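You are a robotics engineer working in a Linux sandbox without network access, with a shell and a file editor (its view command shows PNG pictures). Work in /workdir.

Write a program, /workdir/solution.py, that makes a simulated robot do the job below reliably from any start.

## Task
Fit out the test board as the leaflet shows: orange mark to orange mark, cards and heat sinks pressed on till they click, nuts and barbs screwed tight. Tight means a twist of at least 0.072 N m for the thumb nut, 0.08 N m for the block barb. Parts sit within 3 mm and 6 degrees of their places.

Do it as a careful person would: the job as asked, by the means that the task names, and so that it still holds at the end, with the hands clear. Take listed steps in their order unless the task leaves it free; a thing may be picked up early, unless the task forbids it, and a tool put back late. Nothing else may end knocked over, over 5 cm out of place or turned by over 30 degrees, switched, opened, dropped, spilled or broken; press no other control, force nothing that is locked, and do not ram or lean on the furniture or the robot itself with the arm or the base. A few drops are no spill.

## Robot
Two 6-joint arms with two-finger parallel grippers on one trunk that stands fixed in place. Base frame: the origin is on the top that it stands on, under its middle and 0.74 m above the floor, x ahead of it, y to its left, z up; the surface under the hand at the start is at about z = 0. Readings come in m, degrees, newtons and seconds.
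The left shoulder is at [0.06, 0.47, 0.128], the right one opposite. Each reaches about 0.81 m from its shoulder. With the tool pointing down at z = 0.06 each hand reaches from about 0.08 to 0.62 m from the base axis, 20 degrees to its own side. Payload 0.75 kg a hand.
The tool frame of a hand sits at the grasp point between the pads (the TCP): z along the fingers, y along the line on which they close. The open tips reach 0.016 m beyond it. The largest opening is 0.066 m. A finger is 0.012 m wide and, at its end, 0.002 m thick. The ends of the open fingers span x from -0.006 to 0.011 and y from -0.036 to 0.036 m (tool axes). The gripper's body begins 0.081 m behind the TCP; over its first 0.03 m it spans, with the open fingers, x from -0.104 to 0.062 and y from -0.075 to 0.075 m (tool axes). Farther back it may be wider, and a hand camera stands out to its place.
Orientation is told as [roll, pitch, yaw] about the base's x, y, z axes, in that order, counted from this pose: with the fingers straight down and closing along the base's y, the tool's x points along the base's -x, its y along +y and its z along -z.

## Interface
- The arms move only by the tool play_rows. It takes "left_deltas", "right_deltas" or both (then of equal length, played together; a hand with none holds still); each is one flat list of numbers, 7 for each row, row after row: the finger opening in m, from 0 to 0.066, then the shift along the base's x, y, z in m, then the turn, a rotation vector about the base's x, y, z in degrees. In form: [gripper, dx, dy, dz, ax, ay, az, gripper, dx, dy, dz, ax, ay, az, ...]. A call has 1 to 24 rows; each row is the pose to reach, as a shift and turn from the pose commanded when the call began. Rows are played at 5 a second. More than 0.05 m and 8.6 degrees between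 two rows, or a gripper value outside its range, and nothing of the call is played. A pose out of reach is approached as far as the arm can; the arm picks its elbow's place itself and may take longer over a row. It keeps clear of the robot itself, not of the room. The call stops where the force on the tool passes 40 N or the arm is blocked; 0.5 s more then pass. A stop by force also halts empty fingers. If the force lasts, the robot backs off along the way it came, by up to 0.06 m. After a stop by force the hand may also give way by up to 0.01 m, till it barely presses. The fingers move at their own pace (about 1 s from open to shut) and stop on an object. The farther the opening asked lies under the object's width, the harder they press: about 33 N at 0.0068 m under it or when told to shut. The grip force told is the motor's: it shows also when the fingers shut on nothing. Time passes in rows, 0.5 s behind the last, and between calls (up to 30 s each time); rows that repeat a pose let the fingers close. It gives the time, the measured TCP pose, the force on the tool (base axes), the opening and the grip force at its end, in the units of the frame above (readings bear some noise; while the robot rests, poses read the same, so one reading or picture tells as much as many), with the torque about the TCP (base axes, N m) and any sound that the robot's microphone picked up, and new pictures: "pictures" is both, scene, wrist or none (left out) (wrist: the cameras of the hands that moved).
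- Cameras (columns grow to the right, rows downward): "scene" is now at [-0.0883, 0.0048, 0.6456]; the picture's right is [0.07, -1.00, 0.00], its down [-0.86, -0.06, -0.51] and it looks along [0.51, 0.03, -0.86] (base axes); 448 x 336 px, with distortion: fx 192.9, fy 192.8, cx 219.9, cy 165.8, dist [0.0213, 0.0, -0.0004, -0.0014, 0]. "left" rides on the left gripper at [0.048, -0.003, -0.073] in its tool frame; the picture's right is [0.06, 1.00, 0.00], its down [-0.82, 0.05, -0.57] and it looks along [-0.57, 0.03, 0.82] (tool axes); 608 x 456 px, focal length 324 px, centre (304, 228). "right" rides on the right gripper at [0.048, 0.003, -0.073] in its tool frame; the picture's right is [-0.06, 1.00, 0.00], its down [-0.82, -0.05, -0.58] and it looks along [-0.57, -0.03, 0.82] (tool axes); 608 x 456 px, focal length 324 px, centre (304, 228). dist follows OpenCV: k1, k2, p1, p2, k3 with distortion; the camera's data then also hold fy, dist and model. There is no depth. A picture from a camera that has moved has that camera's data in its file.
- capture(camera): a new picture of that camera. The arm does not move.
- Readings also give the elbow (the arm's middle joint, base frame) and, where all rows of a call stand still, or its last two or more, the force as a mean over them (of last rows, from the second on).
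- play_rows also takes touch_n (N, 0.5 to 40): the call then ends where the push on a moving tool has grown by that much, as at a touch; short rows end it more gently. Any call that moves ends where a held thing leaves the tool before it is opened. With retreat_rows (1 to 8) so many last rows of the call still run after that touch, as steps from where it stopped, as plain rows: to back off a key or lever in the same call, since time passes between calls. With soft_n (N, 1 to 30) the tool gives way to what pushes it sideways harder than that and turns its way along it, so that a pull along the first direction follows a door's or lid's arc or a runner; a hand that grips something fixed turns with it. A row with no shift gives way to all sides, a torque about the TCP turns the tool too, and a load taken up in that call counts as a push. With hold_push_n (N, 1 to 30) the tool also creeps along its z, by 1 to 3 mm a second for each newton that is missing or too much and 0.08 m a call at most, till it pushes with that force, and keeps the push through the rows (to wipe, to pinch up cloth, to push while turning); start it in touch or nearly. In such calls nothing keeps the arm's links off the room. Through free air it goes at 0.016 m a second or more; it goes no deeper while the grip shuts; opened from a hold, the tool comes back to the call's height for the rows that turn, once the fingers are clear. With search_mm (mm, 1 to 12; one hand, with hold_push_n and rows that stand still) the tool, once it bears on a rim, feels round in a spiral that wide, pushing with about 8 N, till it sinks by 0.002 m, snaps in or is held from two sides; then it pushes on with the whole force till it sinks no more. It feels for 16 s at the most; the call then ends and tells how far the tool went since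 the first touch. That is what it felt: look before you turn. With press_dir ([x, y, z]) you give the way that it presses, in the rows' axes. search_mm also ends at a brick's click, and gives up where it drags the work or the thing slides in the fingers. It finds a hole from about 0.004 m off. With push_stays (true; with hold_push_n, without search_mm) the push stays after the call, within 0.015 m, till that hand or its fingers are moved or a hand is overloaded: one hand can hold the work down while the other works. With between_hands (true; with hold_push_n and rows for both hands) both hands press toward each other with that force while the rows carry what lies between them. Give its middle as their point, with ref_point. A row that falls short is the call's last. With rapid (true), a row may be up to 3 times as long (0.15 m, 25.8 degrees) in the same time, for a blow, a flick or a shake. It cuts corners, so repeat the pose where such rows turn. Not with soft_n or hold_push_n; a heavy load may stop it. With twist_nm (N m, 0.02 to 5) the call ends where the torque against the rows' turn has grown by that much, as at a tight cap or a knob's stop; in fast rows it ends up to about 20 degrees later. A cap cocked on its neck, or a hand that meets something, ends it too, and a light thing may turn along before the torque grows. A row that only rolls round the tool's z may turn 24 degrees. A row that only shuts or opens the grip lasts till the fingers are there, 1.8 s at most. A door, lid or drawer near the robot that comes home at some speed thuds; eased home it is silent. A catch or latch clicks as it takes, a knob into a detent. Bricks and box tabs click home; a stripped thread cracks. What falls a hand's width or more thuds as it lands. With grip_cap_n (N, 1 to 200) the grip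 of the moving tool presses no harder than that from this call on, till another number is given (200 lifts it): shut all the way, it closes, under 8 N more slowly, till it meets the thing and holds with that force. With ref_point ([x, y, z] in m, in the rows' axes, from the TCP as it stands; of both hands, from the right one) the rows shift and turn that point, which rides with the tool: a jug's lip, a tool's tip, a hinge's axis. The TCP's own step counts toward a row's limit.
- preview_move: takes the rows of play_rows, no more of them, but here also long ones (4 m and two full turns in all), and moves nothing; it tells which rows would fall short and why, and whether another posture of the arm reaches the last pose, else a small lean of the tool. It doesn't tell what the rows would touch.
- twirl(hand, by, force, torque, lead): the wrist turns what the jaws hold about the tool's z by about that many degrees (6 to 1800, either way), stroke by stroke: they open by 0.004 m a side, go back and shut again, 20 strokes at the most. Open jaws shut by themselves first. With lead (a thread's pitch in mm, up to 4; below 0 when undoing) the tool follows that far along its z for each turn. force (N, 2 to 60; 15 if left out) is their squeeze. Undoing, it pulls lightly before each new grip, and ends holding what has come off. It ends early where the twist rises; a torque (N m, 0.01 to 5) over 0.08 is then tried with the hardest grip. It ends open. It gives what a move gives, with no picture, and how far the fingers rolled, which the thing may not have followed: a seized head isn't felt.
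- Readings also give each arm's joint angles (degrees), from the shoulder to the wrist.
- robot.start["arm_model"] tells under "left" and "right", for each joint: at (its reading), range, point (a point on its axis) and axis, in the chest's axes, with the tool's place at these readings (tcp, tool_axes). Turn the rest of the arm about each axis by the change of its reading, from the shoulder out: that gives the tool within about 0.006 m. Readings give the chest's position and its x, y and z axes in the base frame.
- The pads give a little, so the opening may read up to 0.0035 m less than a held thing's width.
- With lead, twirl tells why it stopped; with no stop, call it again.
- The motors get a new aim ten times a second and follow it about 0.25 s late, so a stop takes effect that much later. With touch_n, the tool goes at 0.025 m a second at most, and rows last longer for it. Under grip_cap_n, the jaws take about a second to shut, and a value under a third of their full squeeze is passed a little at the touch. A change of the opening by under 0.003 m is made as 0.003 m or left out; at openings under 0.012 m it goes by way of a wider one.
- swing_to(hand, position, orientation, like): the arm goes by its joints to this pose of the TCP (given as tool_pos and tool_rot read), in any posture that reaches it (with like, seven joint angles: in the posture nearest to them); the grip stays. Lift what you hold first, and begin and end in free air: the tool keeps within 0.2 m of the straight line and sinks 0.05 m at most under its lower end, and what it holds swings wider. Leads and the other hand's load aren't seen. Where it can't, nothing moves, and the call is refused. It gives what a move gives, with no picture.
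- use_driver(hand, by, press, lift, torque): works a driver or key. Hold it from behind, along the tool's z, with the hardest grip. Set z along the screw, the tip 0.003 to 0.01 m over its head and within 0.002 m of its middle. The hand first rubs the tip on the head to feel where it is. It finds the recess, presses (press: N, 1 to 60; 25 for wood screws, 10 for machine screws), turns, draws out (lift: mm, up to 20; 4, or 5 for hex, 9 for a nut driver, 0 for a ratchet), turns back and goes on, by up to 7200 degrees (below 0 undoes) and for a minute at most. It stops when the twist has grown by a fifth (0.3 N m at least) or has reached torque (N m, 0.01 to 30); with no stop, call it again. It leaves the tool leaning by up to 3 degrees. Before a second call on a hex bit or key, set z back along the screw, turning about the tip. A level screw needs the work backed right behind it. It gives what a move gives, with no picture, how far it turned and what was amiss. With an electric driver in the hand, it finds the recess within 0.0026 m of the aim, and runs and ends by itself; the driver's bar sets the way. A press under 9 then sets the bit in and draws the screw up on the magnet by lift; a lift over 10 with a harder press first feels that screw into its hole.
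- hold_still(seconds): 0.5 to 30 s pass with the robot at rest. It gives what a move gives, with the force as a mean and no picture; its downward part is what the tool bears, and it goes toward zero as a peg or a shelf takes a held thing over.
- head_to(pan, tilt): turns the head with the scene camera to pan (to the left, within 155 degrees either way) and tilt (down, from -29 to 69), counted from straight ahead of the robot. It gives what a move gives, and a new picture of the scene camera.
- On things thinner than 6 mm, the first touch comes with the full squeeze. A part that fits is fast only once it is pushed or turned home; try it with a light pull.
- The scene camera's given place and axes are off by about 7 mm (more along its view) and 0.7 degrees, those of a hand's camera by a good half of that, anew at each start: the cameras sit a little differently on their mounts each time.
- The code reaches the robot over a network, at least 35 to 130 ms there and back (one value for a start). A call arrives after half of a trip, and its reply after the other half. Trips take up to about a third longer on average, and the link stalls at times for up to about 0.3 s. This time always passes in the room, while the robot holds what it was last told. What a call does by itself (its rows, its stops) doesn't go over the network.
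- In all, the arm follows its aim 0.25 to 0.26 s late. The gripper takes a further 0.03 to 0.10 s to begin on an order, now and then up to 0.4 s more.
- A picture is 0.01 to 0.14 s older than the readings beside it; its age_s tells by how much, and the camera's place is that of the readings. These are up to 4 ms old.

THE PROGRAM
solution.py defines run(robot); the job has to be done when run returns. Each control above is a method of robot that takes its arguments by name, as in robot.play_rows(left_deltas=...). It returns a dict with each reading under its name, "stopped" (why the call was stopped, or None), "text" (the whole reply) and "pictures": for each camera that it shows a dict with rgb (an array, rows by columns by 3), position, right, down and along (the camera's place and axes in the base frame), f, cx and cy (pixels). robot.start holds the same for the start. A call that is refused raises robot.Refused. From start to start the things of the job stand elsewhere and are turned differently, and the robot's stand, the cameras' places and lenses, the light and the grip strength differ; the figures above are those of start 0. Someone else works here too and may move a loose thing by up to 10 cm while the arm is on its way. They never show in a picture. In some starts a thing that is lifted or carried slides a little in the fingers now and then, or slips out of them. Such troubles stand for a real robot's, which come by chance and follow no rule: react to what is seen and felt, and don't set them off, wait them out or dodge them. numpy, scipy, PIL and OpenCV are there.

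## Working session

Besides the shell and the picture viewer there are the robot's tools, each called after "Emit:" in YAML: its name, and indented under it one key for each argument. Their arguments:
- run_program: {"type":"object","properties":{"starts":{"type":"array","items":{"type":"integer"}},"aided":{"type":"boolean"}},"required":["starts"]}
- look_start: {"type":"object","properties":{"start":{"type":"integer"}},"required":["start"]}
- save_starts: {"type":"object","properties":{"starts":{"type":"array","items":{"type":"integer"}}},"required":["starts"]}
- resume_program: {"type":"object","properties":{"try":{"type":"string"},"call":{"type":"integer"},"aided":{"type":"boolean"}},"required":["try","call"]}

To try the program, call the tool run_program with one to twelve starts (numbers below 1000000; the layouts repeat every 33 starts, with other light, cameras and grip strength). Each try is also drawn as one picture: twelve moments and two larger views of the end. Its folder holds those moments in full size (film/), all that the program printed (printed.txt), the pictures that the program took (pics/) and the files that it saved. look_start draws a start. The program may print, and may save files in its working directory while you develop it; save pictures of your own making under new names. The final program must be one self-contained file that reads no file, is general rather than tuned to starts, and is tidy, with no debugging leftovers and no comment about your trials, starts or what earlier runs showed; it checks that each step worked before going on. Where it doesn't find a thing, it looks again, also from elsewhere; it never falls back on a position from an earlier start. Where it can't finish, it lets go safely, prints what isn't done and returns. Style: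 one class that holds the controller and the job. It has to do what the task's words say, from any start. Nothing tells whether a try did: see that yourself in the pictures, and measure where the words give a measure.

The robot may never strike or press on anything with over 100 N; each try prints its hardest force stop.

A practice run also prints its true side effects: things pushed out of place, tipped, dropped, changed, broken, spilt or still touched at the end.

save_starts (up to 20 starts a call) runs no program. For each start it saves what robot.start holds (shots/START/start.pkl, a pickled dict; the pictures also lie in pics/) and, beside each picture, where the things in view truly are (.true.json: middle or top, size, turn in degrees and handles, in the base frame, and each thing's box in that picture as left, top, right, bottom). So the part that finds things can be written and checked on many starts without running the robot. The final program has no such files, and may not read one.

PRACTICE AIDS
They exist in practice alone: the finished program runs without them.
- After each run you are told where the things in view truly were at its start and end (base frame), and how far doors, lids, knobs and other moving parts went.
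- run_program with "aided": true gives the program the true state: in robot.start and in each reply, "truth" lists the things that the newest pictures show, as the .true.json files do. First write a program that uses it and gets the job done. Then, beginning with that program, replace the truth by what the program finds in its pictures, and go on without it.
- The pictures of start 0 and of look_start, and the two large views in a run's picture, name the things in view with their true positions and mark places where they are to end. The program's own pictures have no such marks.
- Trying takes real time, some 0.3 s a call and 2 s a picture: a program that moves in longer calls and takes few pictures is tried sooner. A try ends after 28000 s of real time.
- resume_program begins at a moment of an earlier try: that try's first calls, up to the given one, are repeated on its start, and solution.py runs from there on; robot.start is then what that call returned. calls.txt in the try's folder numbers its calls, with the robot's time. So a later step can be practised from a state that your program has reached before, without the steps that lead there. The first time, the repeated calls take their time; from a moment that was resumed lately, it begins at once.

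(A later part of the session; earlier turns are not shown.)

```bash
cd /workdir && ls -la . src dev runs && wc -l src/*.py && cat solution.py && cat dev/x_base.py dev/tools.py dev/build.py
```

```text
.:
total 44
drwxr-xr-x  9 agent agent 4096 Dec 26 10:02 .
drwxr-xr-x 22 root  root  4096 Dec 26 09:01 ..
drwxr-xr-x  3 agent agent 4096 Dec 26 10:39 dev
drwxr-xr-x  2 agent agent 4096 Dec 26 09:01 pics
drwxr-xr-x 20 agent agent 4096 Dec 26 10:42 runs
drwxr-xr-x 37 agent agent 4096 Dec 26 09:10 shots
-rw-r--r--  1 agent agent 1028 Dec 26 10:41 solution.py
drwxr-xr-x  2 agent agent 4096 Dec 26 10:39 src
drwxr-xr-x  3 agent agent 4096 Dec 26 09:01 start0
drwxr-xr-x  2 agent agent 4096 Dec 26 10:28 v

dev:
total 401608
drwxr-xr-x 3 agent agent      4096 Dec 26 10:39 .
drwxr-xr-x 9 agent agent      4096 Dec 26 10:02 ..
-rw-r--r-- 1 agent agent 102922070 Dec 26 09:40 F.pkl
-rw-r--r-- 1 agent agent 102936197 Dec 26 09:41 F2.pkl
-rw-r--r-- 1 agent agent 102937130 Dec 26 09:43 F3.pkl
-rw-r--r-- 1 agent agent 102131960 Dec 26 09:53 F4.pkl
drwxr-xr-x 2 agent agent      4096 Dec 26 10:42 __pycache__
-rw-r--r-- 1 agent agent      1240 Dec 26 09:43 bmap1.py
-rw-r--r-- 1 agent agent      2462 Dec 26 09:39 bmap2.py
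-rw-r--r-- 1 agent agent      3522 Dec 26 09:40 bmap3.py
-rw-r--r-- 1 agent agent      2084 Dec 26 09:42 bmap4.py
-rw-r--r-- 1 agent agent      1589 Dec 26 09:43 bmap5.py
-rw-r--r-- 1 agent agent       176 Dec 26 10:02 build.py
-rw-r--r-- 1 agent agent      2295 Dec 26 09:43 cal1.py
-rw-r--r-- 1 agent agent      2354 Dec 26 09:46 cal2.py
-rw-r--r-- 1 agent agent       268 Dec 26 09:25 ex.py
-rw-r--r-- 1 agent agent       591 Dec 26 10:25 fit_block_barb.pkl
-rw-r--r-- 1 agent agent       554 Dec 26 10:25 fit_graphics_card.pkl
-rw-r--r-- 1 agent agent       577 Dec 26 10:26 fit_long_heat_sink.pkl
-rw-r--r-- 1 agent agent       496 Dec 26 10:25 fit_mounting_spring.pkl
-rw-r--r-- 1 agent agent       577 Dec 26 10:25 fit_narrow_heat_sink.pkl
-rw-r--r-- 1 agent agent       570 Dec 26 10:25 fit_processor.pkl
-rw-r--r-- 1 agent agent       416 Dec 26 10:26 fit_square_heat_sink.pkl
-rw-r--r-- 1 agent agent       356 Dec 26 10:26 fit_thumb_nut.pkl
-rw-r--r-- 1 agent agent       587 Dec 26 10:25 fit_water_block.pkl
-rw-r--r-- 1 agent agent     70362 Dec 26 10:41 job.py
-rw-r--r-- 1 agent agent      2167 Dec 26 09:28 kin.py
-rw-r--r-- 1 agent agent      1415 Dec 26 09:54 lag1.py
-rw-r--r-- 1 agent agent      1242 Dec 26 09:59 lag2.py
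-rw-r--r-- 1 agent agent      3492 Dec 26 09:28 lib0.py
-rw-r--r-- 1 agent agent       638 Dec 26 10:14 m1.py
-rw-r--r-- 1 agent agent       472 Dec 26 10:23 m10.py
-rw-r--r-- 1 agent agent      1295 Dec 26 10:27 m11.py
-rw-r--r-- 1 agent agent      1770 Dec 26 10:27 m12.py
-rw-r--r-- 1 agent agent      1445 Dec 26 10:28 m13.py
-rw-r--r-- 1 agent agent      2417 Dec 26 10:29 m14.py
-rw-r--r-- 1 agent agent      1821 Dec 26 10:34 m15.py
-rw-r--r-- 1 agent agent      1058 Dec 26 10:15 m2.py
-rw-r--r-- 1 agent agent       485 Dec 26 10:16 m3.py
-rw-r--r-- 1 agent agent      1756 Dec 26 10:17 m4.py
-rw-r--r-- 1 agent agent      1452 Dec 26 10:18 m5.py
-rw-r--r-- 1 agent agent       365 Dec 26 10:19 m6.py
-rw-r--r-- 1 agent agent       559 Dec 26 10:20 m7.py
-rw-r--r-- 1 agent agent      1001 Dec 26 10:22 m8.py
-rw-r--r-- 1 agent agent      1393 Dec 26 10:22 m9.py
-rw-r--r-- 1 agent agent     39383 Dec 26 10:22 places.pkl
-rw-r--r-- 1 agent agent      4415 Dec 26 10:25 pm.py
-rw-r--r-- 1 agent agent       860 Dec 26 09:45 sheet.py
-rw-r--r-- 1 agent agent      1340 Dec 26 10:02 t1.py
-rw-r--r-- 1 agent agent       622 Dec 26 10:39 t2.py
-rw-r--r-- 1 agent agent      5538 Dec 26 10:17 tools.py
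-rw-r--r-- 1 agent agent      2423 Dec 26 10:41 x_base.py

runs:
total 80
drwxr-xr-x 20 agent agent 4096 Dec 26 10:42 .
drwxr-xr-x  9 agent agent 4096 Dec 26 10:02 ..
drwxr-xr-x  3 agent agent 4096 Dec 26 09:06 002_start1
drwxr-xr-x  4 agent agent 4096 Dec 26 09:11 004_start0
drwxr-xr-x  4 agent agent 4096 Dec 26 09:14 005_start0
drwxr-xr-x  4 agent agent 4096 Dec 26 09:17 006_start0
drwxr-xr-x  4 agent agent 4096 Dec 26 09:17 006_start7
drwxr-xr-x  5 agent agent 4096 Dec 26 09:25 007_start0
drwxr-xr-x  4 agent agent 4096 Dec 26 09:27 008_start0
drwxr-xr-x  4 agent agent 4096 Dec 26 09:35 009_start0
drwxr-xr-x  4 agent agent 4096 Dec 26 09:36 009_start13
drwxr-xr-x  5 agent agent 4096 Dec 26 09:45 009_start20
drwxr-xr-x  4 agent agent 4096 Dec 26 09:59 010_start0
drwxr-xr-x  4 agent agent 4096 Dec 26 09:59 010_start13
drwxr-xr-x  5 agent agent 4096 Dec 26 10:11 011_start0
drwxr-xr-x  5 agent agent 4096 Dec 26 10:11 011_start33
drwxr-xr-x  5 agent agent 4096 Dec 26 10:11 011_start4
drwxr-xr-x  5 agent agent 4096 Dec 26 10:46 012_start0
drwxr-xr-x  5 agent agent 4096 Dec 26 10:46 012_start23
drwxr-xr-x  5 agent agent 4096 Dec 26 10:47 012_start9

src:
total 92
drwxr-xr-x 2 agent agent  4096 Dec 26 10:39 .
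drwxr-xr-x 9 agent agent  4096 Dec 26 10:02 ..
-rw-r--r-- 1 agent agent  8867 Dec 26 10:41 10_geometry.py
-rw-r--r-- 1 agent agent  5459 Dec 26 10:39 15_solids.py
-rw-r--r-- 1 agent agent  3164 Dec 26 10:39 20_pads.py
-rw-r--r-- 1 agent agent  7322 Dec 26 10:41 22_room.py
-rw-r--r-- 1 agent agent  8063 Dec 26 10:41 24_parts.py
-rw-r--r-- 1 agent agent  5674 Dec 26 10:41 30_camera.py
-rw-r--r-- 1 agent agent  4727 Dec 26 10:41 35_fit.py
-rw-r--r-- 1 agent agent  7362 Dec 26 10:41 40_search.py
-rw-r--r-- 1 agent agent 19724 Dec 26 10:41 60_robot.py
  233 src/10_geometry.py
  110 src/15_solids.py
   33 src/20_pads.py
  130 src/22_room.py
  130 src/24_parts.py
  109 src/30_camera.py
   88 src/35_fit.py
  124 src/40_search.py
  356 src/60_robot.py
 1313 total
import sys; sys.path.insert(0,'/workdir/dev')
from x_base import *
import traceback
class J(Logged):
    def find_fingers(s,arm):
        e=arm.errors.copy(); T,sh=super().find_fingers(arm); g=gap(T,UPRIGHT); print('fingers',arm.name,g[:3],g[3:]/DEG,round(sh,2),'hand',arm.errors[16],'mount',arm.errors[17:20])
def run(robot):
    j=J(robot)
    try:
        j.find_board(); print('base',j.base[:3,3]); views=[]; j.tag='cal'
        for a in sorted(j.arms,key=lambda a:length(a.shoulder[:2,3])):
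            j.furnish(75,30); views+=j.calibrate(a); print(a.name,j.n,len(views),a.errors[:10]/DEG,'base',j.base[:3,3],time.process_time())
        j.furnish(75); j.tag='survey'; views=[j.place_view(v) for v in views]
        spots,counts=j.survey(views,grid(*[np.arange(a,b,22) for a,b in TABLE.T]),2); print(len(views),np.bincount(counts.astype(int)),j.n)
        for v in views: j.place_view(v)
        pickle.dump((spots,counts),open('counts.pkl','wb'))
    except Exception: print(traceback.format_exc())
    finally: j.save()
import sys,time,pickle,os; sys.path.insert(0,'/workdir/dev')
from job import *
np.set_printoptions(precision=2,suppress=True,linewidth=190)
def plain(bodies):
    names={id(m):n for n,m in dict(F1=FINGERS[1],F0=FINGERS[-1],PALM=PALM,FORE=FORE,UPPER=UPPER).items()}; names.update({id(k.model):k.name for k in KINDS})
    return [(names[id(m)],T) for m,T in bodies]
class Logged(Job):
    def __init__(s,robot):
        sys.stdout=open('out.txt','w',buffering=1); os.makedirs('w',exist_ok=True)
        s.n=0; s.tag=''; s.things={}; s.moves=[]; s.views=[]; s.t0=time.time(); super().__init__(robot); s.note(robot.start)
    def note(s,r):
        s.truth=r.get('truth') or []
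        for t in s.truth:
            c=np.array(t['centre'])*1000
            for k in list(s.things):
                if k[0]==t['name'] and length(c-k[1:])<5: del s.things[k]
            s.things[(t['name'],*c)]=t
    def call(s,control,**a):
        r=super().call(control,**a); s.n+=1; s.note(r)
        extra=[l for l in r['text'].split('\n') if l and not l.startswith(('t:','left_','right_','chest','head pan','left joints','right joints','truth'))]
        if control not in('capture','head_to') and extra: print(' ',s.n,control,r.get('t'),'|'.join(extra)[:500])
        return r
    def play(s,arm,rows,opening=None,**o):
        q0,l0=arm.q,arm.lag; ok=super().play(arm,rows,opening,**o); s.moves.append((s.n,arm.name,q0,l0,np.array(rows),arm.q,arm.lag,arm.force,ok,o)); return ok
    def shoot(s,cam):
        v=super().shoot(cam); v.n=s.n; cv2.imwrite('w/%03d.png'%s.n,v.rgb[:,:,::-1]); return v
    def place_view(s,v):
        v=super().place_view(v)
        if not hasattr(v,'tag'): v.tag,v.truth=s.tag,s.truth
        pickle.dump(dict(n=v.n,tag=v.tag,arm=v.arm.name,q=v.q,pose=v.pose,tool=v.tool,width=v.width,f=v.f,fix=v.fix,truth=v.truth,blockers=plain(v.blockers),cover=plain(v.cover)),open('w/%03d.pkl'%v.n,'wb'))
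        return v
    def save(s,name='state.pkl'):
        ix=lambda p:None if p is None else [i for i,q in enumerate(s.parts) if q is p][0]
        pickle.dump(dict(arms=[{**vars(a),'load':ix(a.load)} for a in s.arms],base=s.base,moves=s.moves,things=s.things,leaflet=s.leaflet,
            parts=[{**{k:v for k,v in vars(p).items() if k!='views'},'kind':p.kind.name} for p in s.parts]),open(name,'wb'))
        print('saved',name,s.n,'calls',round(time.time()-s.t0),'s real',round(time.process_time(),1),'s cpu')
import sys,time,pickle,os,glob; sys.path.insert(0,'/workdir/dev')
from job import *
np.set_printoptions(precision=2,suppress=True,linewidth=190)
def load(run,tag=None,ns=None,remodel=True):
    d=glob.glob(f'/workdir/runs/{run}')[0]; st=pickle.load(open(d+'/state.pkl','rb')); arms={a['name']:Record(**a) for a in st['arms']}; V=[]
    for a in arms.values():
        if len(a.errors)==22: a.errors=np.insert(a.errors,16,0); refit_arm(a)
    for f in sorted(glob.glob(d+'/w/*.pkl')):
        m=pickle.load(open(f,'rb'))
        if tag is not None and m['tag'] not in ([tag] if isinstance(tag,str) else tag): continue
        if ns is not None and m['n'] not in ns: continue
        v=Record(**m); v.rgb=cv2.imread(f[:-3]+'png')[:,:,::-1].copy(); v.centre=np.array([303.5,227.5]); v.arm=arms[m['arm']]; v.run=run
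        if remodel and not v.on_board: v.pose=camera_model(v.arm,v.q)[0]; v.tool=v.pose@invert(mount_frame(v.arm))
        V.append(v)
    return V,Record(**st)
def vis(model,T,v,others=()):
    E=model.edges; eye=(invert(T)@v.pose)[:3,3]; d=unit(eye-E[:,:3]); a,b=(d*E[:,6:9]).sum(1),(d*E[:,9:12]).sum(1)
    k=np.nonzero(np.where(E[:,12]>0,a*b<0,np.maximum(a,b)>0.1))[0]
    return k[~hidden_by(model,eye,E[k,:3])]
def crop(v,items,centre,half,size=380,gamma=0.8,upright=True):
    """virtual camera aimed at centre, showing +-half mm, z up; items=[(model,T)]"""
    c=np.array(centre,float); d=c-v.pose[:3,3]; P=facing(d,-Z if abs(unit(d)[2])<0.97 else -X,v.pose[:3,3]); f=size/2/half*length(d)
    w=Record(pose=P,f=f,centre=np.array([size/2,size/2])); K=lambda u:np.array([[u.f,0,u.centre[0]],[0,u.f,u.centre[1]],[0,0,1]])
    im=cv2.warpPerspective(v.rgb,K(v)@v.pose[:3,:3].T@P[:3,:3]@np.linalg.inv(K(w)),(size,size),flags=cv2.INTER_CUBIC|cv2.WARP_INVERSE_MAP)
    im=(255*(im/255.)**gamma).astype(np.uint8)
    for m,T,*col in items:
        k=vis(m,T,v)
        for p in project(w,carry(T,m.edges[k,:3]))[0]:
            if np.abs(p).max()<1e4: cv2.circle(im,(int(p[0]*4),int(p[1]*4)),4,col[0] if col else (255,0,255),-1,cv2.LINE_AA,2)
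    cv2.putText(im,str(getattr(v,'n','')),(2,12),0,0.4,(255,255,0),1); return im
def ortho(v,T,xr,yr,z,res=0.15,gamma=0.8,tick=10):
    """plane z of frame T; image x = T.x to the right, image y = T.y up"""
    w=Record(pose=invert(T)@v.pose,f=v.f,centre=v.centre); sh=(int((xr[1]-xr[0])/res),int((yr[1]-yr[0])/res))
    im=from_above(w,v.rgb,(xr[0],yr[0]),sh,res,z); im=np.ascontiguousarray((255*(im/255.)**gamma).astype(np.uint8).transpose(1,0,2)[::-1])
    return ticks(im,xr,yr,res,tick)
def ticks(im,xr,yr,res,tick):
    for x in np.arange(np.ceil(xr[0]/tick)*tick,xr[1],tick):
        for y in np.arange(np.ceil(yr[0]/tick)*tick,yr[1],tick):
            p=(int((x-xr[0])/res),int(im.shape[0]-1-(y-yr[0])/res)); cv2.drawMarker(im,p,(255,0,255) if x==0 or y==0 else (0,255,255),cv2.MARKER_CROSS,5,1)
            if y-tick<yr[0]: cv2.putText(im,'%d'%x,(p[0]-8,im.shape[0]-3),0,0.33,(255,0,0),1)
            if x-tick<xr[0]: cv2.putText(im,'%d'%y,(0,p[1]+3),0,0.33,(255,0,0),1)
    return im
def sheet(ims,cols,out='a'):
    H=max(i.shape[0] for i in ims);W=max(i.shape[1] for i in ims); ims=[np.pad(i,((0,H-i.shape[0]),(0,W-i.shape[1]),(0,0))) for i in ims]
    while len(ims)%cols: ims.append(np.zeros_like(ims[0]))
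    cv2.imwrite(f'/workdir/v/{out}.png',np.vstack([np.hstack(ims[k:k+cols]) for k in range(0,len(ims),cols)])[:,:,::-1])
def flow(ims,width,out='a'):
    rows=[[]]
    for i in ims:
        if rows[-1] and sum(j.shape[1] for j in rows[-1])+i.shape[1]>width: rows.append([])
        rows[-1].append(i)
    R=[]
    for r in rows:
        H=max(i.shape[0] for i in r); a=np.hstack([np.pad(i,((0,H-i.shape[0]),(0,0),(0,0))) for i in r]); R.append(np.pad(a,((0,0),(0,max(0,width-a.shape[1])),(0,0))))
    cv2.imwrite(f'/workdir/v/{out}.png',np.vstack(R)[:,:,::-1])
def thing(st,name,near=None):
    c=[(carry(st.base,np.array([k[1:]]))[0],t) for k,t in st.things.items() if k[0]==name]
    return min(c,key=lambda c:length(c[0]-near)) if near is not None else c[0]
def aim(V):
    """point where the views' aim rays meet"""
    A=np.zeros((3,3));b=np.zeros(3)
    for v in V: r=v.pose[:3,:3]@unit((0,110-228,324)); M=np.eye(3)-np.outer(r,r); A+=M; b+=M@v.pose[:3,3]
    return np.linalg.solve(A,b)
def share(model,T,V,blockers=(),w=0.6):
    a=b=0
    for v in V:
        P,px,n,s=edges_in_view(model,T,v,blockers(v) if callable(blockers) else blockers)
        if len(P):
            o,st=edge_profiles(v,px,n,3); a+=s@(st*np.exp(-0.5*(o/w)**2)).max(1); b+=s.sum()
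    return a/max(b,1)
def fingermask(v):
    return []
def dims(make,P,sets,free=None,rounds=3,span=1.2,doubt=None,step=1.5,blockers=()):
    """sets=[[T,views]]; coordinate search on the edge share"""
    P=dict(P)
    for r in range(rounds):
        m=build(make(Record(**P)),step)
        if doubt is not None:
            for s in sets: s[0]=fit_edges([(m,v,blockers(v) if callable(blockers) else blockers) for v in s[1]],s[0],doubt,reaches=(6,3,2) if r==0 else (2,2))[0]
        for k in (free or P):
            xs=P[k]+np.linspace(-1,1,7)*span*0.55**r
            sc=[np.mean([share(m,s[0],s[1],blockers,0.9 if r==0 else 0.6) for s in sets]) for m in (build(make(Record(**{**P,k:x})),step) for x in xs)]
            i=int(np.argmax(sc)); x=xs[i]
            if 0<i<6: x+=(xs[1]-xs[0])*(sc[i+1]-sc[i-1])/(4*sc[i]-2*sc[i+1]-2*sc[i-1]+1e-12)
            P[k]=round(float(x),2)
    m=build(make(Record(**P)),step); print(P,'share',[round(share(m,s[0],s[1],blockers),2) for s in sets]); return P,m
import glob,sys
src=''.join(open(f).read() for f in sorted(glob.glob('/workdir/src/[0-9]*.py')))
open('/workdir/dev/job.py','w').write(src)
print(len(src.split('\n')),'lines')
```

```bash
cd /workdir && cat src/00*.py src/10_geometry.py src/15_solids.py
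```

```text
"""Fits out the test board with two arms.

Lengths are in mm and angles in radians unless a name says otherwise. The world frame has the
board's axes (x away from the robot, y to its left, z up) and its origin on the table top, under
the middle of the processor socket. A frame is a 4 x 4 matrix.
"""
import itertools
from types import SimpleNamespace as Record

import cv2
import numpy as np
from scipy.spatial import ConvexHull, cKDTree
from scipy.spatial.transform import Rotation

cv2.setNumThreads(1)

# ------------------------------------------------------------------------------------ geometry

X, Y, Z = np.eye(3)
DEG = np.pi / 180


def unit(v):
    v = np.asarray(v, float)
    return v / np.maximum(np.linalg.norm(v, axis=-1, keepdims=True), 1e-12)


def length(v):
    return np.linalg.norm(v, axis=-1)


def frame(p=(0, 0, 0), axes=np.eye(3)):
    """The frame(s) with origin p and the given axes as columns."""
    p, axes = np.asarray(p, float), np.asarray(axes, float)
    T = np.zeros(np.broadcast_shapes(p.shape[:-1], axes.shape[:-2]) + (4, 4))
    T[..., :3, :3], T[..., :3, 3], T[..., 3, 3] = axes, p, 1
    return T


def turn(vector):
    """The frame(s) turned by a rotation vector."""
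    v = np.asarray(vector, float)
    return frame(axes=Rotation.from_rotvec(v.reshape(-1, 3)).as_matrix().reshape(v.shape + (3,)))


def about(axis, angle):
    return turn(np.multiply.outer(angle, axis))


def turn_of(T):
    return Rotation.from_matrix(T[..., :3, :3]).as_rotvec()


def invert(T):
    axes = np.swapaxes(T[..., :3, :3], -1, -2)
    return frame(-(axes @ T[..., :3, 3:])[..., 0], axes)


def carry(T, points):
    """Points (n x 3) taken through one frame or many."""
    return points @ np.swapaxes(T[..., :3, :3], -1, -2) + T[..., None, :3, 3]


def nudged(T, step):
    """T shifted by step[:3] and turned about its own origin by step[3:], in the outer axes."""
    return frame(T[..., :3, 3] + step[..., :3], turn(step[..., 3:])[..., :3, :3] @ T[..., :3, :3])


def gap(goal, T):
    """The step that nudges T onto goal."""
    return np.concatenate([goal[..., :3, 3] - T[..., :3, 3], turn_of(goal @ invert(T))], -1)


def raised(T, height):
    return frame(height * Z) @ T


def backed(T, distance):
    return T @ frame(-distance * Z)


def facing(z, y, p=(0, 0, 0)):
    """The frame(s) at p with the given z axis, and a y axis as near to y as can be."""
    z = unit(z)
    x = unit(np.cross(y, z))
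    z = np.broadcast_to(z, x.shape)
    return frame(p, np.stack([x, np.cross(z, x), z], -1))


def grid(*axes):
    return np.stack(np.meshgrid(*axes, indexing='ij'), -1).reshape(-1, len(axes)).astype(float)


# ------------------------------------------------------------------------------------ the arms

UPPER_ARM, ELBOW_SET, FOREARM, HAND = np.hypot(59.55, 300), np.arctan2(59.55, 300), 300.0, 199.7
SHOULDERS = {'left': (59.9, 470, 128), 'right': (59.9, -470, 128)}
MOUNTS = {'left': frame((47.7, -2.85, -72.1)) @ turn(np.radians((-28.07, -26.43, 83.64))),
          'right': frame((47.7, 2.85, -73.6)) @ turn(np.radians((-26.86, -28.51, 90.21)))}
DOWN = frame(axes=np.diag([-1.0, 1.0, -1.0]))
JOINT_AXES = np.array([Z, Y, Y, Z, Y, Z])
LINKS = np.array([0 * Z, 0 * Z, (59.55, 0, 300), FOREARM * Z, 0 * Z, HAND * Z])
JOINT_RANGE = {'left': np.radians([(-75, -95, 19, -110, 14, -168), (62, 68, 160, 110, 122, 168)]),
               'right': np.radians([(-62, -95, 19, -110, 14, -168), (75, 68, 160, 110, 122, 168)])}
DEAD_BAND = np.radians([0.24, 0.7, 0.5, 0.18, 0.25, 0.22])
# What is unknown about an arm: joint offsets, sag of four joints, shoulder frame, hand length, camera mount.
ARM_SPREAD = np.r_[[3 * DEG] * 6, [0.3 * DEG] * 4, 25, 25, 2, 0.3 * DEG, 0.3 * DEG, 0.1 * DEG,
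                   1, [3] * 3, [0.7 * DEG] * 3]


def link_frames(q):
    """The frames behind the six joints, from the shoulder; the last is the tool's."""
    steps = turn(np.asarray(q)[..., None] * JOINT_AXES)
    steps[..., :3, 3] = LINKS
    for j in range(1, 6):
        steps[..., j, :, :] = steps[..., j - 1, :, :] @ steps[..., j, :, :]
    return steps


def forward(q):
    return link_frames(q)[..., 5, :, :]


def shoulder_and_elbow(radius, height):
    cosine = (radius ** 2 + height ** 2 - UPPER_ARM ** 2 - FOREARM ** 2) / (2 * UPPER_ARM * FOREARM)
    bend = np.arccos(np.clip(cosine, -1, 1))
    lift = np.arctan2(FOREARM * np.sin(bend), UPPER_ARM + FOREARM * np.cos(bend))
    return np.arctan2(radius, height) - lift - ELBOW_SET, bend + ELBOW_SET


def inverse(T):
    """Joint angles for tool frames; out of reach, the elbow comes out stretched beyond its range."""
    x, y, z = np.moveaxis(T[..., :3, 3] - HAND * T[..., :3, 2], -1, 0)
    waist = np.arctan2(y, x)
    shoulder, elbow = shoulder_and_elbow(np.hypot(x, y), z)
    M = about(Y, -shoulder - elbow) @ about(Z, -waist) @ T
    return np.stack([waist, shoulder, elbow, np.arctan2(M[..., 1, 2], M[..., 0, 2]),
                     np.arccos(np.clip(M[..., 2, 2], -1, 1)), np.arctan2(M[..., 2, 1], -M[..., 2, 0])], -1)


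def to_cylinder(q):
    """Coordinates in which a straight way keeps the hand's height and lean and the joints' ranges."""
    upper, fore = q[1] + ELBOW_SET, q[1] + q[2]
    return np.array([q[0], UPPER_ARM * np.sin(upper) + FOREARM * np.sin(fore),
                     UPPER_ARM * np.cos(upper) + FOREARM * np.cos(fore), q[3], fore + q[4], q[5]])


def from_cylinder(c):
    shoulder, elbow = shoulder_and_elbow(c[..., 1], c[..., 2])
    return np.stack([c[..., 0], shoulder, elbow, c[..., 3], c[..., 4] - shoulder - elbow, c[..., 5]], -1)


def jacobian(q, point=None):
    """How a point that rides on the tool shifts and turns with each joint (6 x 6)."""
    links = link_frames(q)
    axes = np.einsum('jab,jb->ja', links[:, :3, :3], JOINT_AXES)
    point = links[5, :3, 3] if point is None else point
    return np.hstack([np.cross(axes, point - links[:, :3, 3]), axes]).T


def weight_moments(q):
    """The arm's weight on the shoulder, elbow, forearm roll and wrist pitch, each about 1 at most."""
    upper, fore = np.sin(q[..., 1] + ELBOW_SET), np.sin(q[..., 1] + q[..., 2])
    level = np.cos(q[..., 1] + q[..., 2])
    pitch = fore * np.cos(q[..., 3]) * np.cos(q[..., 4]) + level * np.sin(q[..., 4])
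    return np.stack([0.6 * upper + 0.4 * fore, fore, -fore * np.sin(q[..., 3]) * np.sin(q[..., 4]), pitch], -1)


def joint_errors(arm, q):
    errors = np.zeros_like(q) + arm.errors[:6]
    errors[..., 1:5] += arm.errors[6:10] * weight_moments(q)
    return errors


def shoulder_frame(arm):
    return nudged(arm.shoulder, arm.errors[10:16])


def mount_frame(arm):
    return nudged(MOUNTS[arm.name], arm.errors[17:23])


def true_tool(arm, q):
    """Where the tool truly is in the world when the joints read q."""
    return true_links(arm, q)[2]


def true_links(arm, q):
    """The frames of the upper arm, the forearm and the tool."""
    links = shoulder_frame(arm) @ link_frames(q + joint_errors(arm, q))
    return links[..., 1, :, :], links[..., 2, :, :], backed(links[..., 5, :, :], -arm.errors[16])


def joints_for(arm, T):
    """What the joints read when the tool is truly at T."""
    q = inverse(invert(shoulder_frame(arm)) @ backed(T, arm.errors[16]))
    return q - joint_errors(arm, q - arm.errors[:6])


def within_range(arm, q, margin=0.0):
    low, high = JOINT_RANGE[arm.name]
    return ((q > low + margin) & (q < high - margin)).all(-1)


def camera_model(arm, q):
    """The hand camera's true frame, and its derivative by the arm's unknown errors (6 x 23)."""
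    base, true_q = shoulder_frame(arm), q + joint_errors(arm, q)
    tool = true_tool(arm, q)
    camera = tool @ mount_frame(arm)
    joints = np.kron(np.eye(2), base[:3, :3]) @ jacobian(true_q, (invert(base) @ camera)[:3, 3])
    stand = np.eye(6)
    stand[:3, 3:] = np.cross(np.eye(3), camera[:3, 3] - base[:3, 3]).T
    return camera, np.hstack([joints, joints[:, 1:5] * weight_moments(q), stand,
                              np.r_[tool[:3, 2], 0, 0, 0][:, None], np.kron(np.eye(2), tool[:3, :3])])


def refit_arm(arm):
    """Fits the arm's errors to all its sightings of the board and of its own fingers."""
    for _ in range(3):
        normal, right = np.diag(ARM_SPREAD ** -2.0), -arm.errors / ARM_SPREAD ** 2
        for q, seen, weight in arm.sightings:
            if q is None:
                miss, slope = gap(seen, mount_frame(arm)), np.eye(23)[17:]
            else:
                camera, slope = camera_model(arm, q)
                miss = gap(seen, camera)
            trust = 1 / np.sqrt(1 + miss @ weight @ miss / 20)
            normal += trust * slope.T @ weight @ slope
            right += trust * slope.T @ weight @ miss
        step = np.linalg.solve(normal, right)
        arm.errors, arm.doubt = arm.errors + step, np.linalg.inv(normal)
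        if np.abs(step / ARM_SPREAD).max() < 0.01:
            break


# ------------------------------------------------------------------------------------ solids

COLOURS = (None, 'grey', 'dark', 'blue', 'green', 'gold', 'orange', 'red')


def solid(corners, colour=None, seen=True):
    """A convex solid. The cameras look for its edges only if it is seen."""
    return Record(corners=np.asarray(corners, float), colour=colour, seen=seen, normal=None)


def span(size):
    return (-size / 2, size / 2) if np.isscalar(size) else size


def box(x, y, z, colour=None, seen=True):
    """Each side is a range, or a length about zero."""
    return solid(grid(span(x), span(y), span(z)), colour, seen)


def circle(diameter, z, at=(0, 0)):
    angles = np.linspace(0, 2 * np.pi, 12 if diameter < 8 else 16 if diameter < 15 else 24, endpoint=False)
    radius = diameter / (1 + np.cos(angles[1] / 2))
    return np.c_[at[0] + radius * np.cos(angles), at[1] + radius * np.sin(angles), np.full(len(angles), z)]


def drum(diameter, z, at=(0, 0), colour=None, seen=True):
    return solid(np.vstack([circle(diameter, z[0], at), circle(diameter, z[1], at)]), colour, seen)


def mark(corners, normal, colour=None):
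    """A flat outline on a surface: a print, or the mouth of a hole."""
    return Record(corners=np.asarray(corners, float), colour=colour, seen=True, normal=np.asarray(normal, float))


def patch(x, y, z, normal=Z, colour=None):
    (x0, x1), (y0, y1) = span(x), span(y)
    return mark([(x0, y0, z), (x1, y0, z), (x1, y1, z), (x0, y1, z)], normal, colour)


def ring(diameter, hole, z, at=(0, 0), colour=None):
    return [drum(diameter, z, at, colour), mark(circle(hole, z[1], at), Z), mark(circle(hole, z[0], at), -Z)]


def rounded_box(x, y, z, radius, colour=None):
    middles = grid(span(x - 2 * radius), span(y - 2 * radius))
    return solid(np.vstack([circle(2 * radius, height, at) for at in middles for height in z]), colour)


def placed(T, pieces):
    return [Record(corners=carry(T, piece.corners), colour=piece.colour, seen=piece.seen,
                   normal=None if piece.normal is None else T[:3, :3] @ piece.normal) for piece in pieces]


def hull_of(piece):
    """The planes, the edges (two ends, two normals) and the triangles (corners, normal) of a piece."""
    corners = piece.corners
    if piece.normal is not None:
        sides = [(a, b, piece.normal, piece.normal) for a, b in zip(corners, np.roll(corners, 1, 0))]
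        return np.zeros((0, 4)), sides, [(a, b, corners.mean(0), normal) for a, b, normal, _ in sides]
    hull = ConvexHull(corners)
    normals, edges = hull.equations[:, :3], []
    for i, (triangle, neighbours) in enumerate(zip(hull.simplices, hull.neighbors)):
        edges += [(*corners[np.delete(triangle, k)], normals[i], normals[j])
                  for k, j in enumerate(neighbours) if j > i and normals[i] @ normals[j] < 0.9999]
    faces = [(*corners[triangle], normal) for triangle, normal in zip(hull.simplices, normals)]
    return np.unique(hull.equations.round(5), axis=0), edges, faces


def build(pieces, step=2.0):
    """A model: its solids' planes, points along its edges, and points on its faces with their colours."""
    planes, edges, skin, random = [], [], [], np.random.default_rng(0)
    for piece in pieces:
        own, sides, faces = hull_of(piece)
        planes += [own] if len(own) else []
        for a, b, left, right in sides if piece.seen else ():
            count = max(1, round(length(b - a) / step))
            rounded = piece.normal is None and left @ right > 0.8
            edges += [np.r_[a + (b - a) * (k + 0.5) / count, unit(b - a), left, right, rounded, length(b - a) / count]
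                      for k in range(count)]
        for a, b, c, normal in faces:
            share = random.dirichlet((1, 1, 1), int(length(np.cross(b - a, c - a)) / 2 / step ** 2 + random.random()))
            skin += [np.r_[point, normal, COLOURS.index(piece.colour)] for point in share @ [a, b, c]]
    model = Record(pieces=pieces, planes=np.vstack(planes), firsts=np.cumsum([0] + [len(own) for own in planes])[:-1],
                   corners=np.vstack([piece.corners for piece in pieces if piece.normal is None]))
    edges, skin = np.reshape(edges, (-1, 14)), np.reshape(skin, (-1, 7))
    left, right = 0.2 * edges[:, 6:9], 0.2 * edges[:, 9:12]
    sharp = length(left - right)[:, None] > 0.2
    model.edges = edges[np.all([distance_to(model, edges[:, :3] + beside) > 0 for beside in (
        left + right, left + right - 2 * sharp * right, left + right - 2 * sharp * left)], 0)]
    model.skin = skin[distance_to(model, skin[:, :3] + 0.2 * skin[:, 3:6]) > 0]
    return model


def distance_to(model, points):
    """About how far the points lie outside the model; below zero, inside."""
    heights = points @ model.planes[:, :3].T + model.planes[:, 3]
    return np.maximum.reduceat(heights, model.firsts, axis=-1).min(-1)


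def hidden_by(model, eye, points):
    """Which points the model hides from the eye (all in the model's frame)."""
    at_eye = model.planes[:, :3] @ eye + model.planes[:, 3] + 0.1
    at_point = points @ model.planes[:, :3].T + model.planes[:, 3] + 0.1
    crossing = at_eye / np.where(np.abs(at_eye - at_point) < 1e-9, -1e-9, at_eye - at_point)
    entering = at_eye > at_point + 1e-9
    enter = np.maximum.reduceat(np.where(entering, crossing, 0), model.firsts, axis=1)
    leave = np.minimum.reduceat(np.where(entering, 1, crossing), model.firsts, axis=1)
    return (enter < leave).any(1)cat: 'src/00*.py': No such file or directory
```

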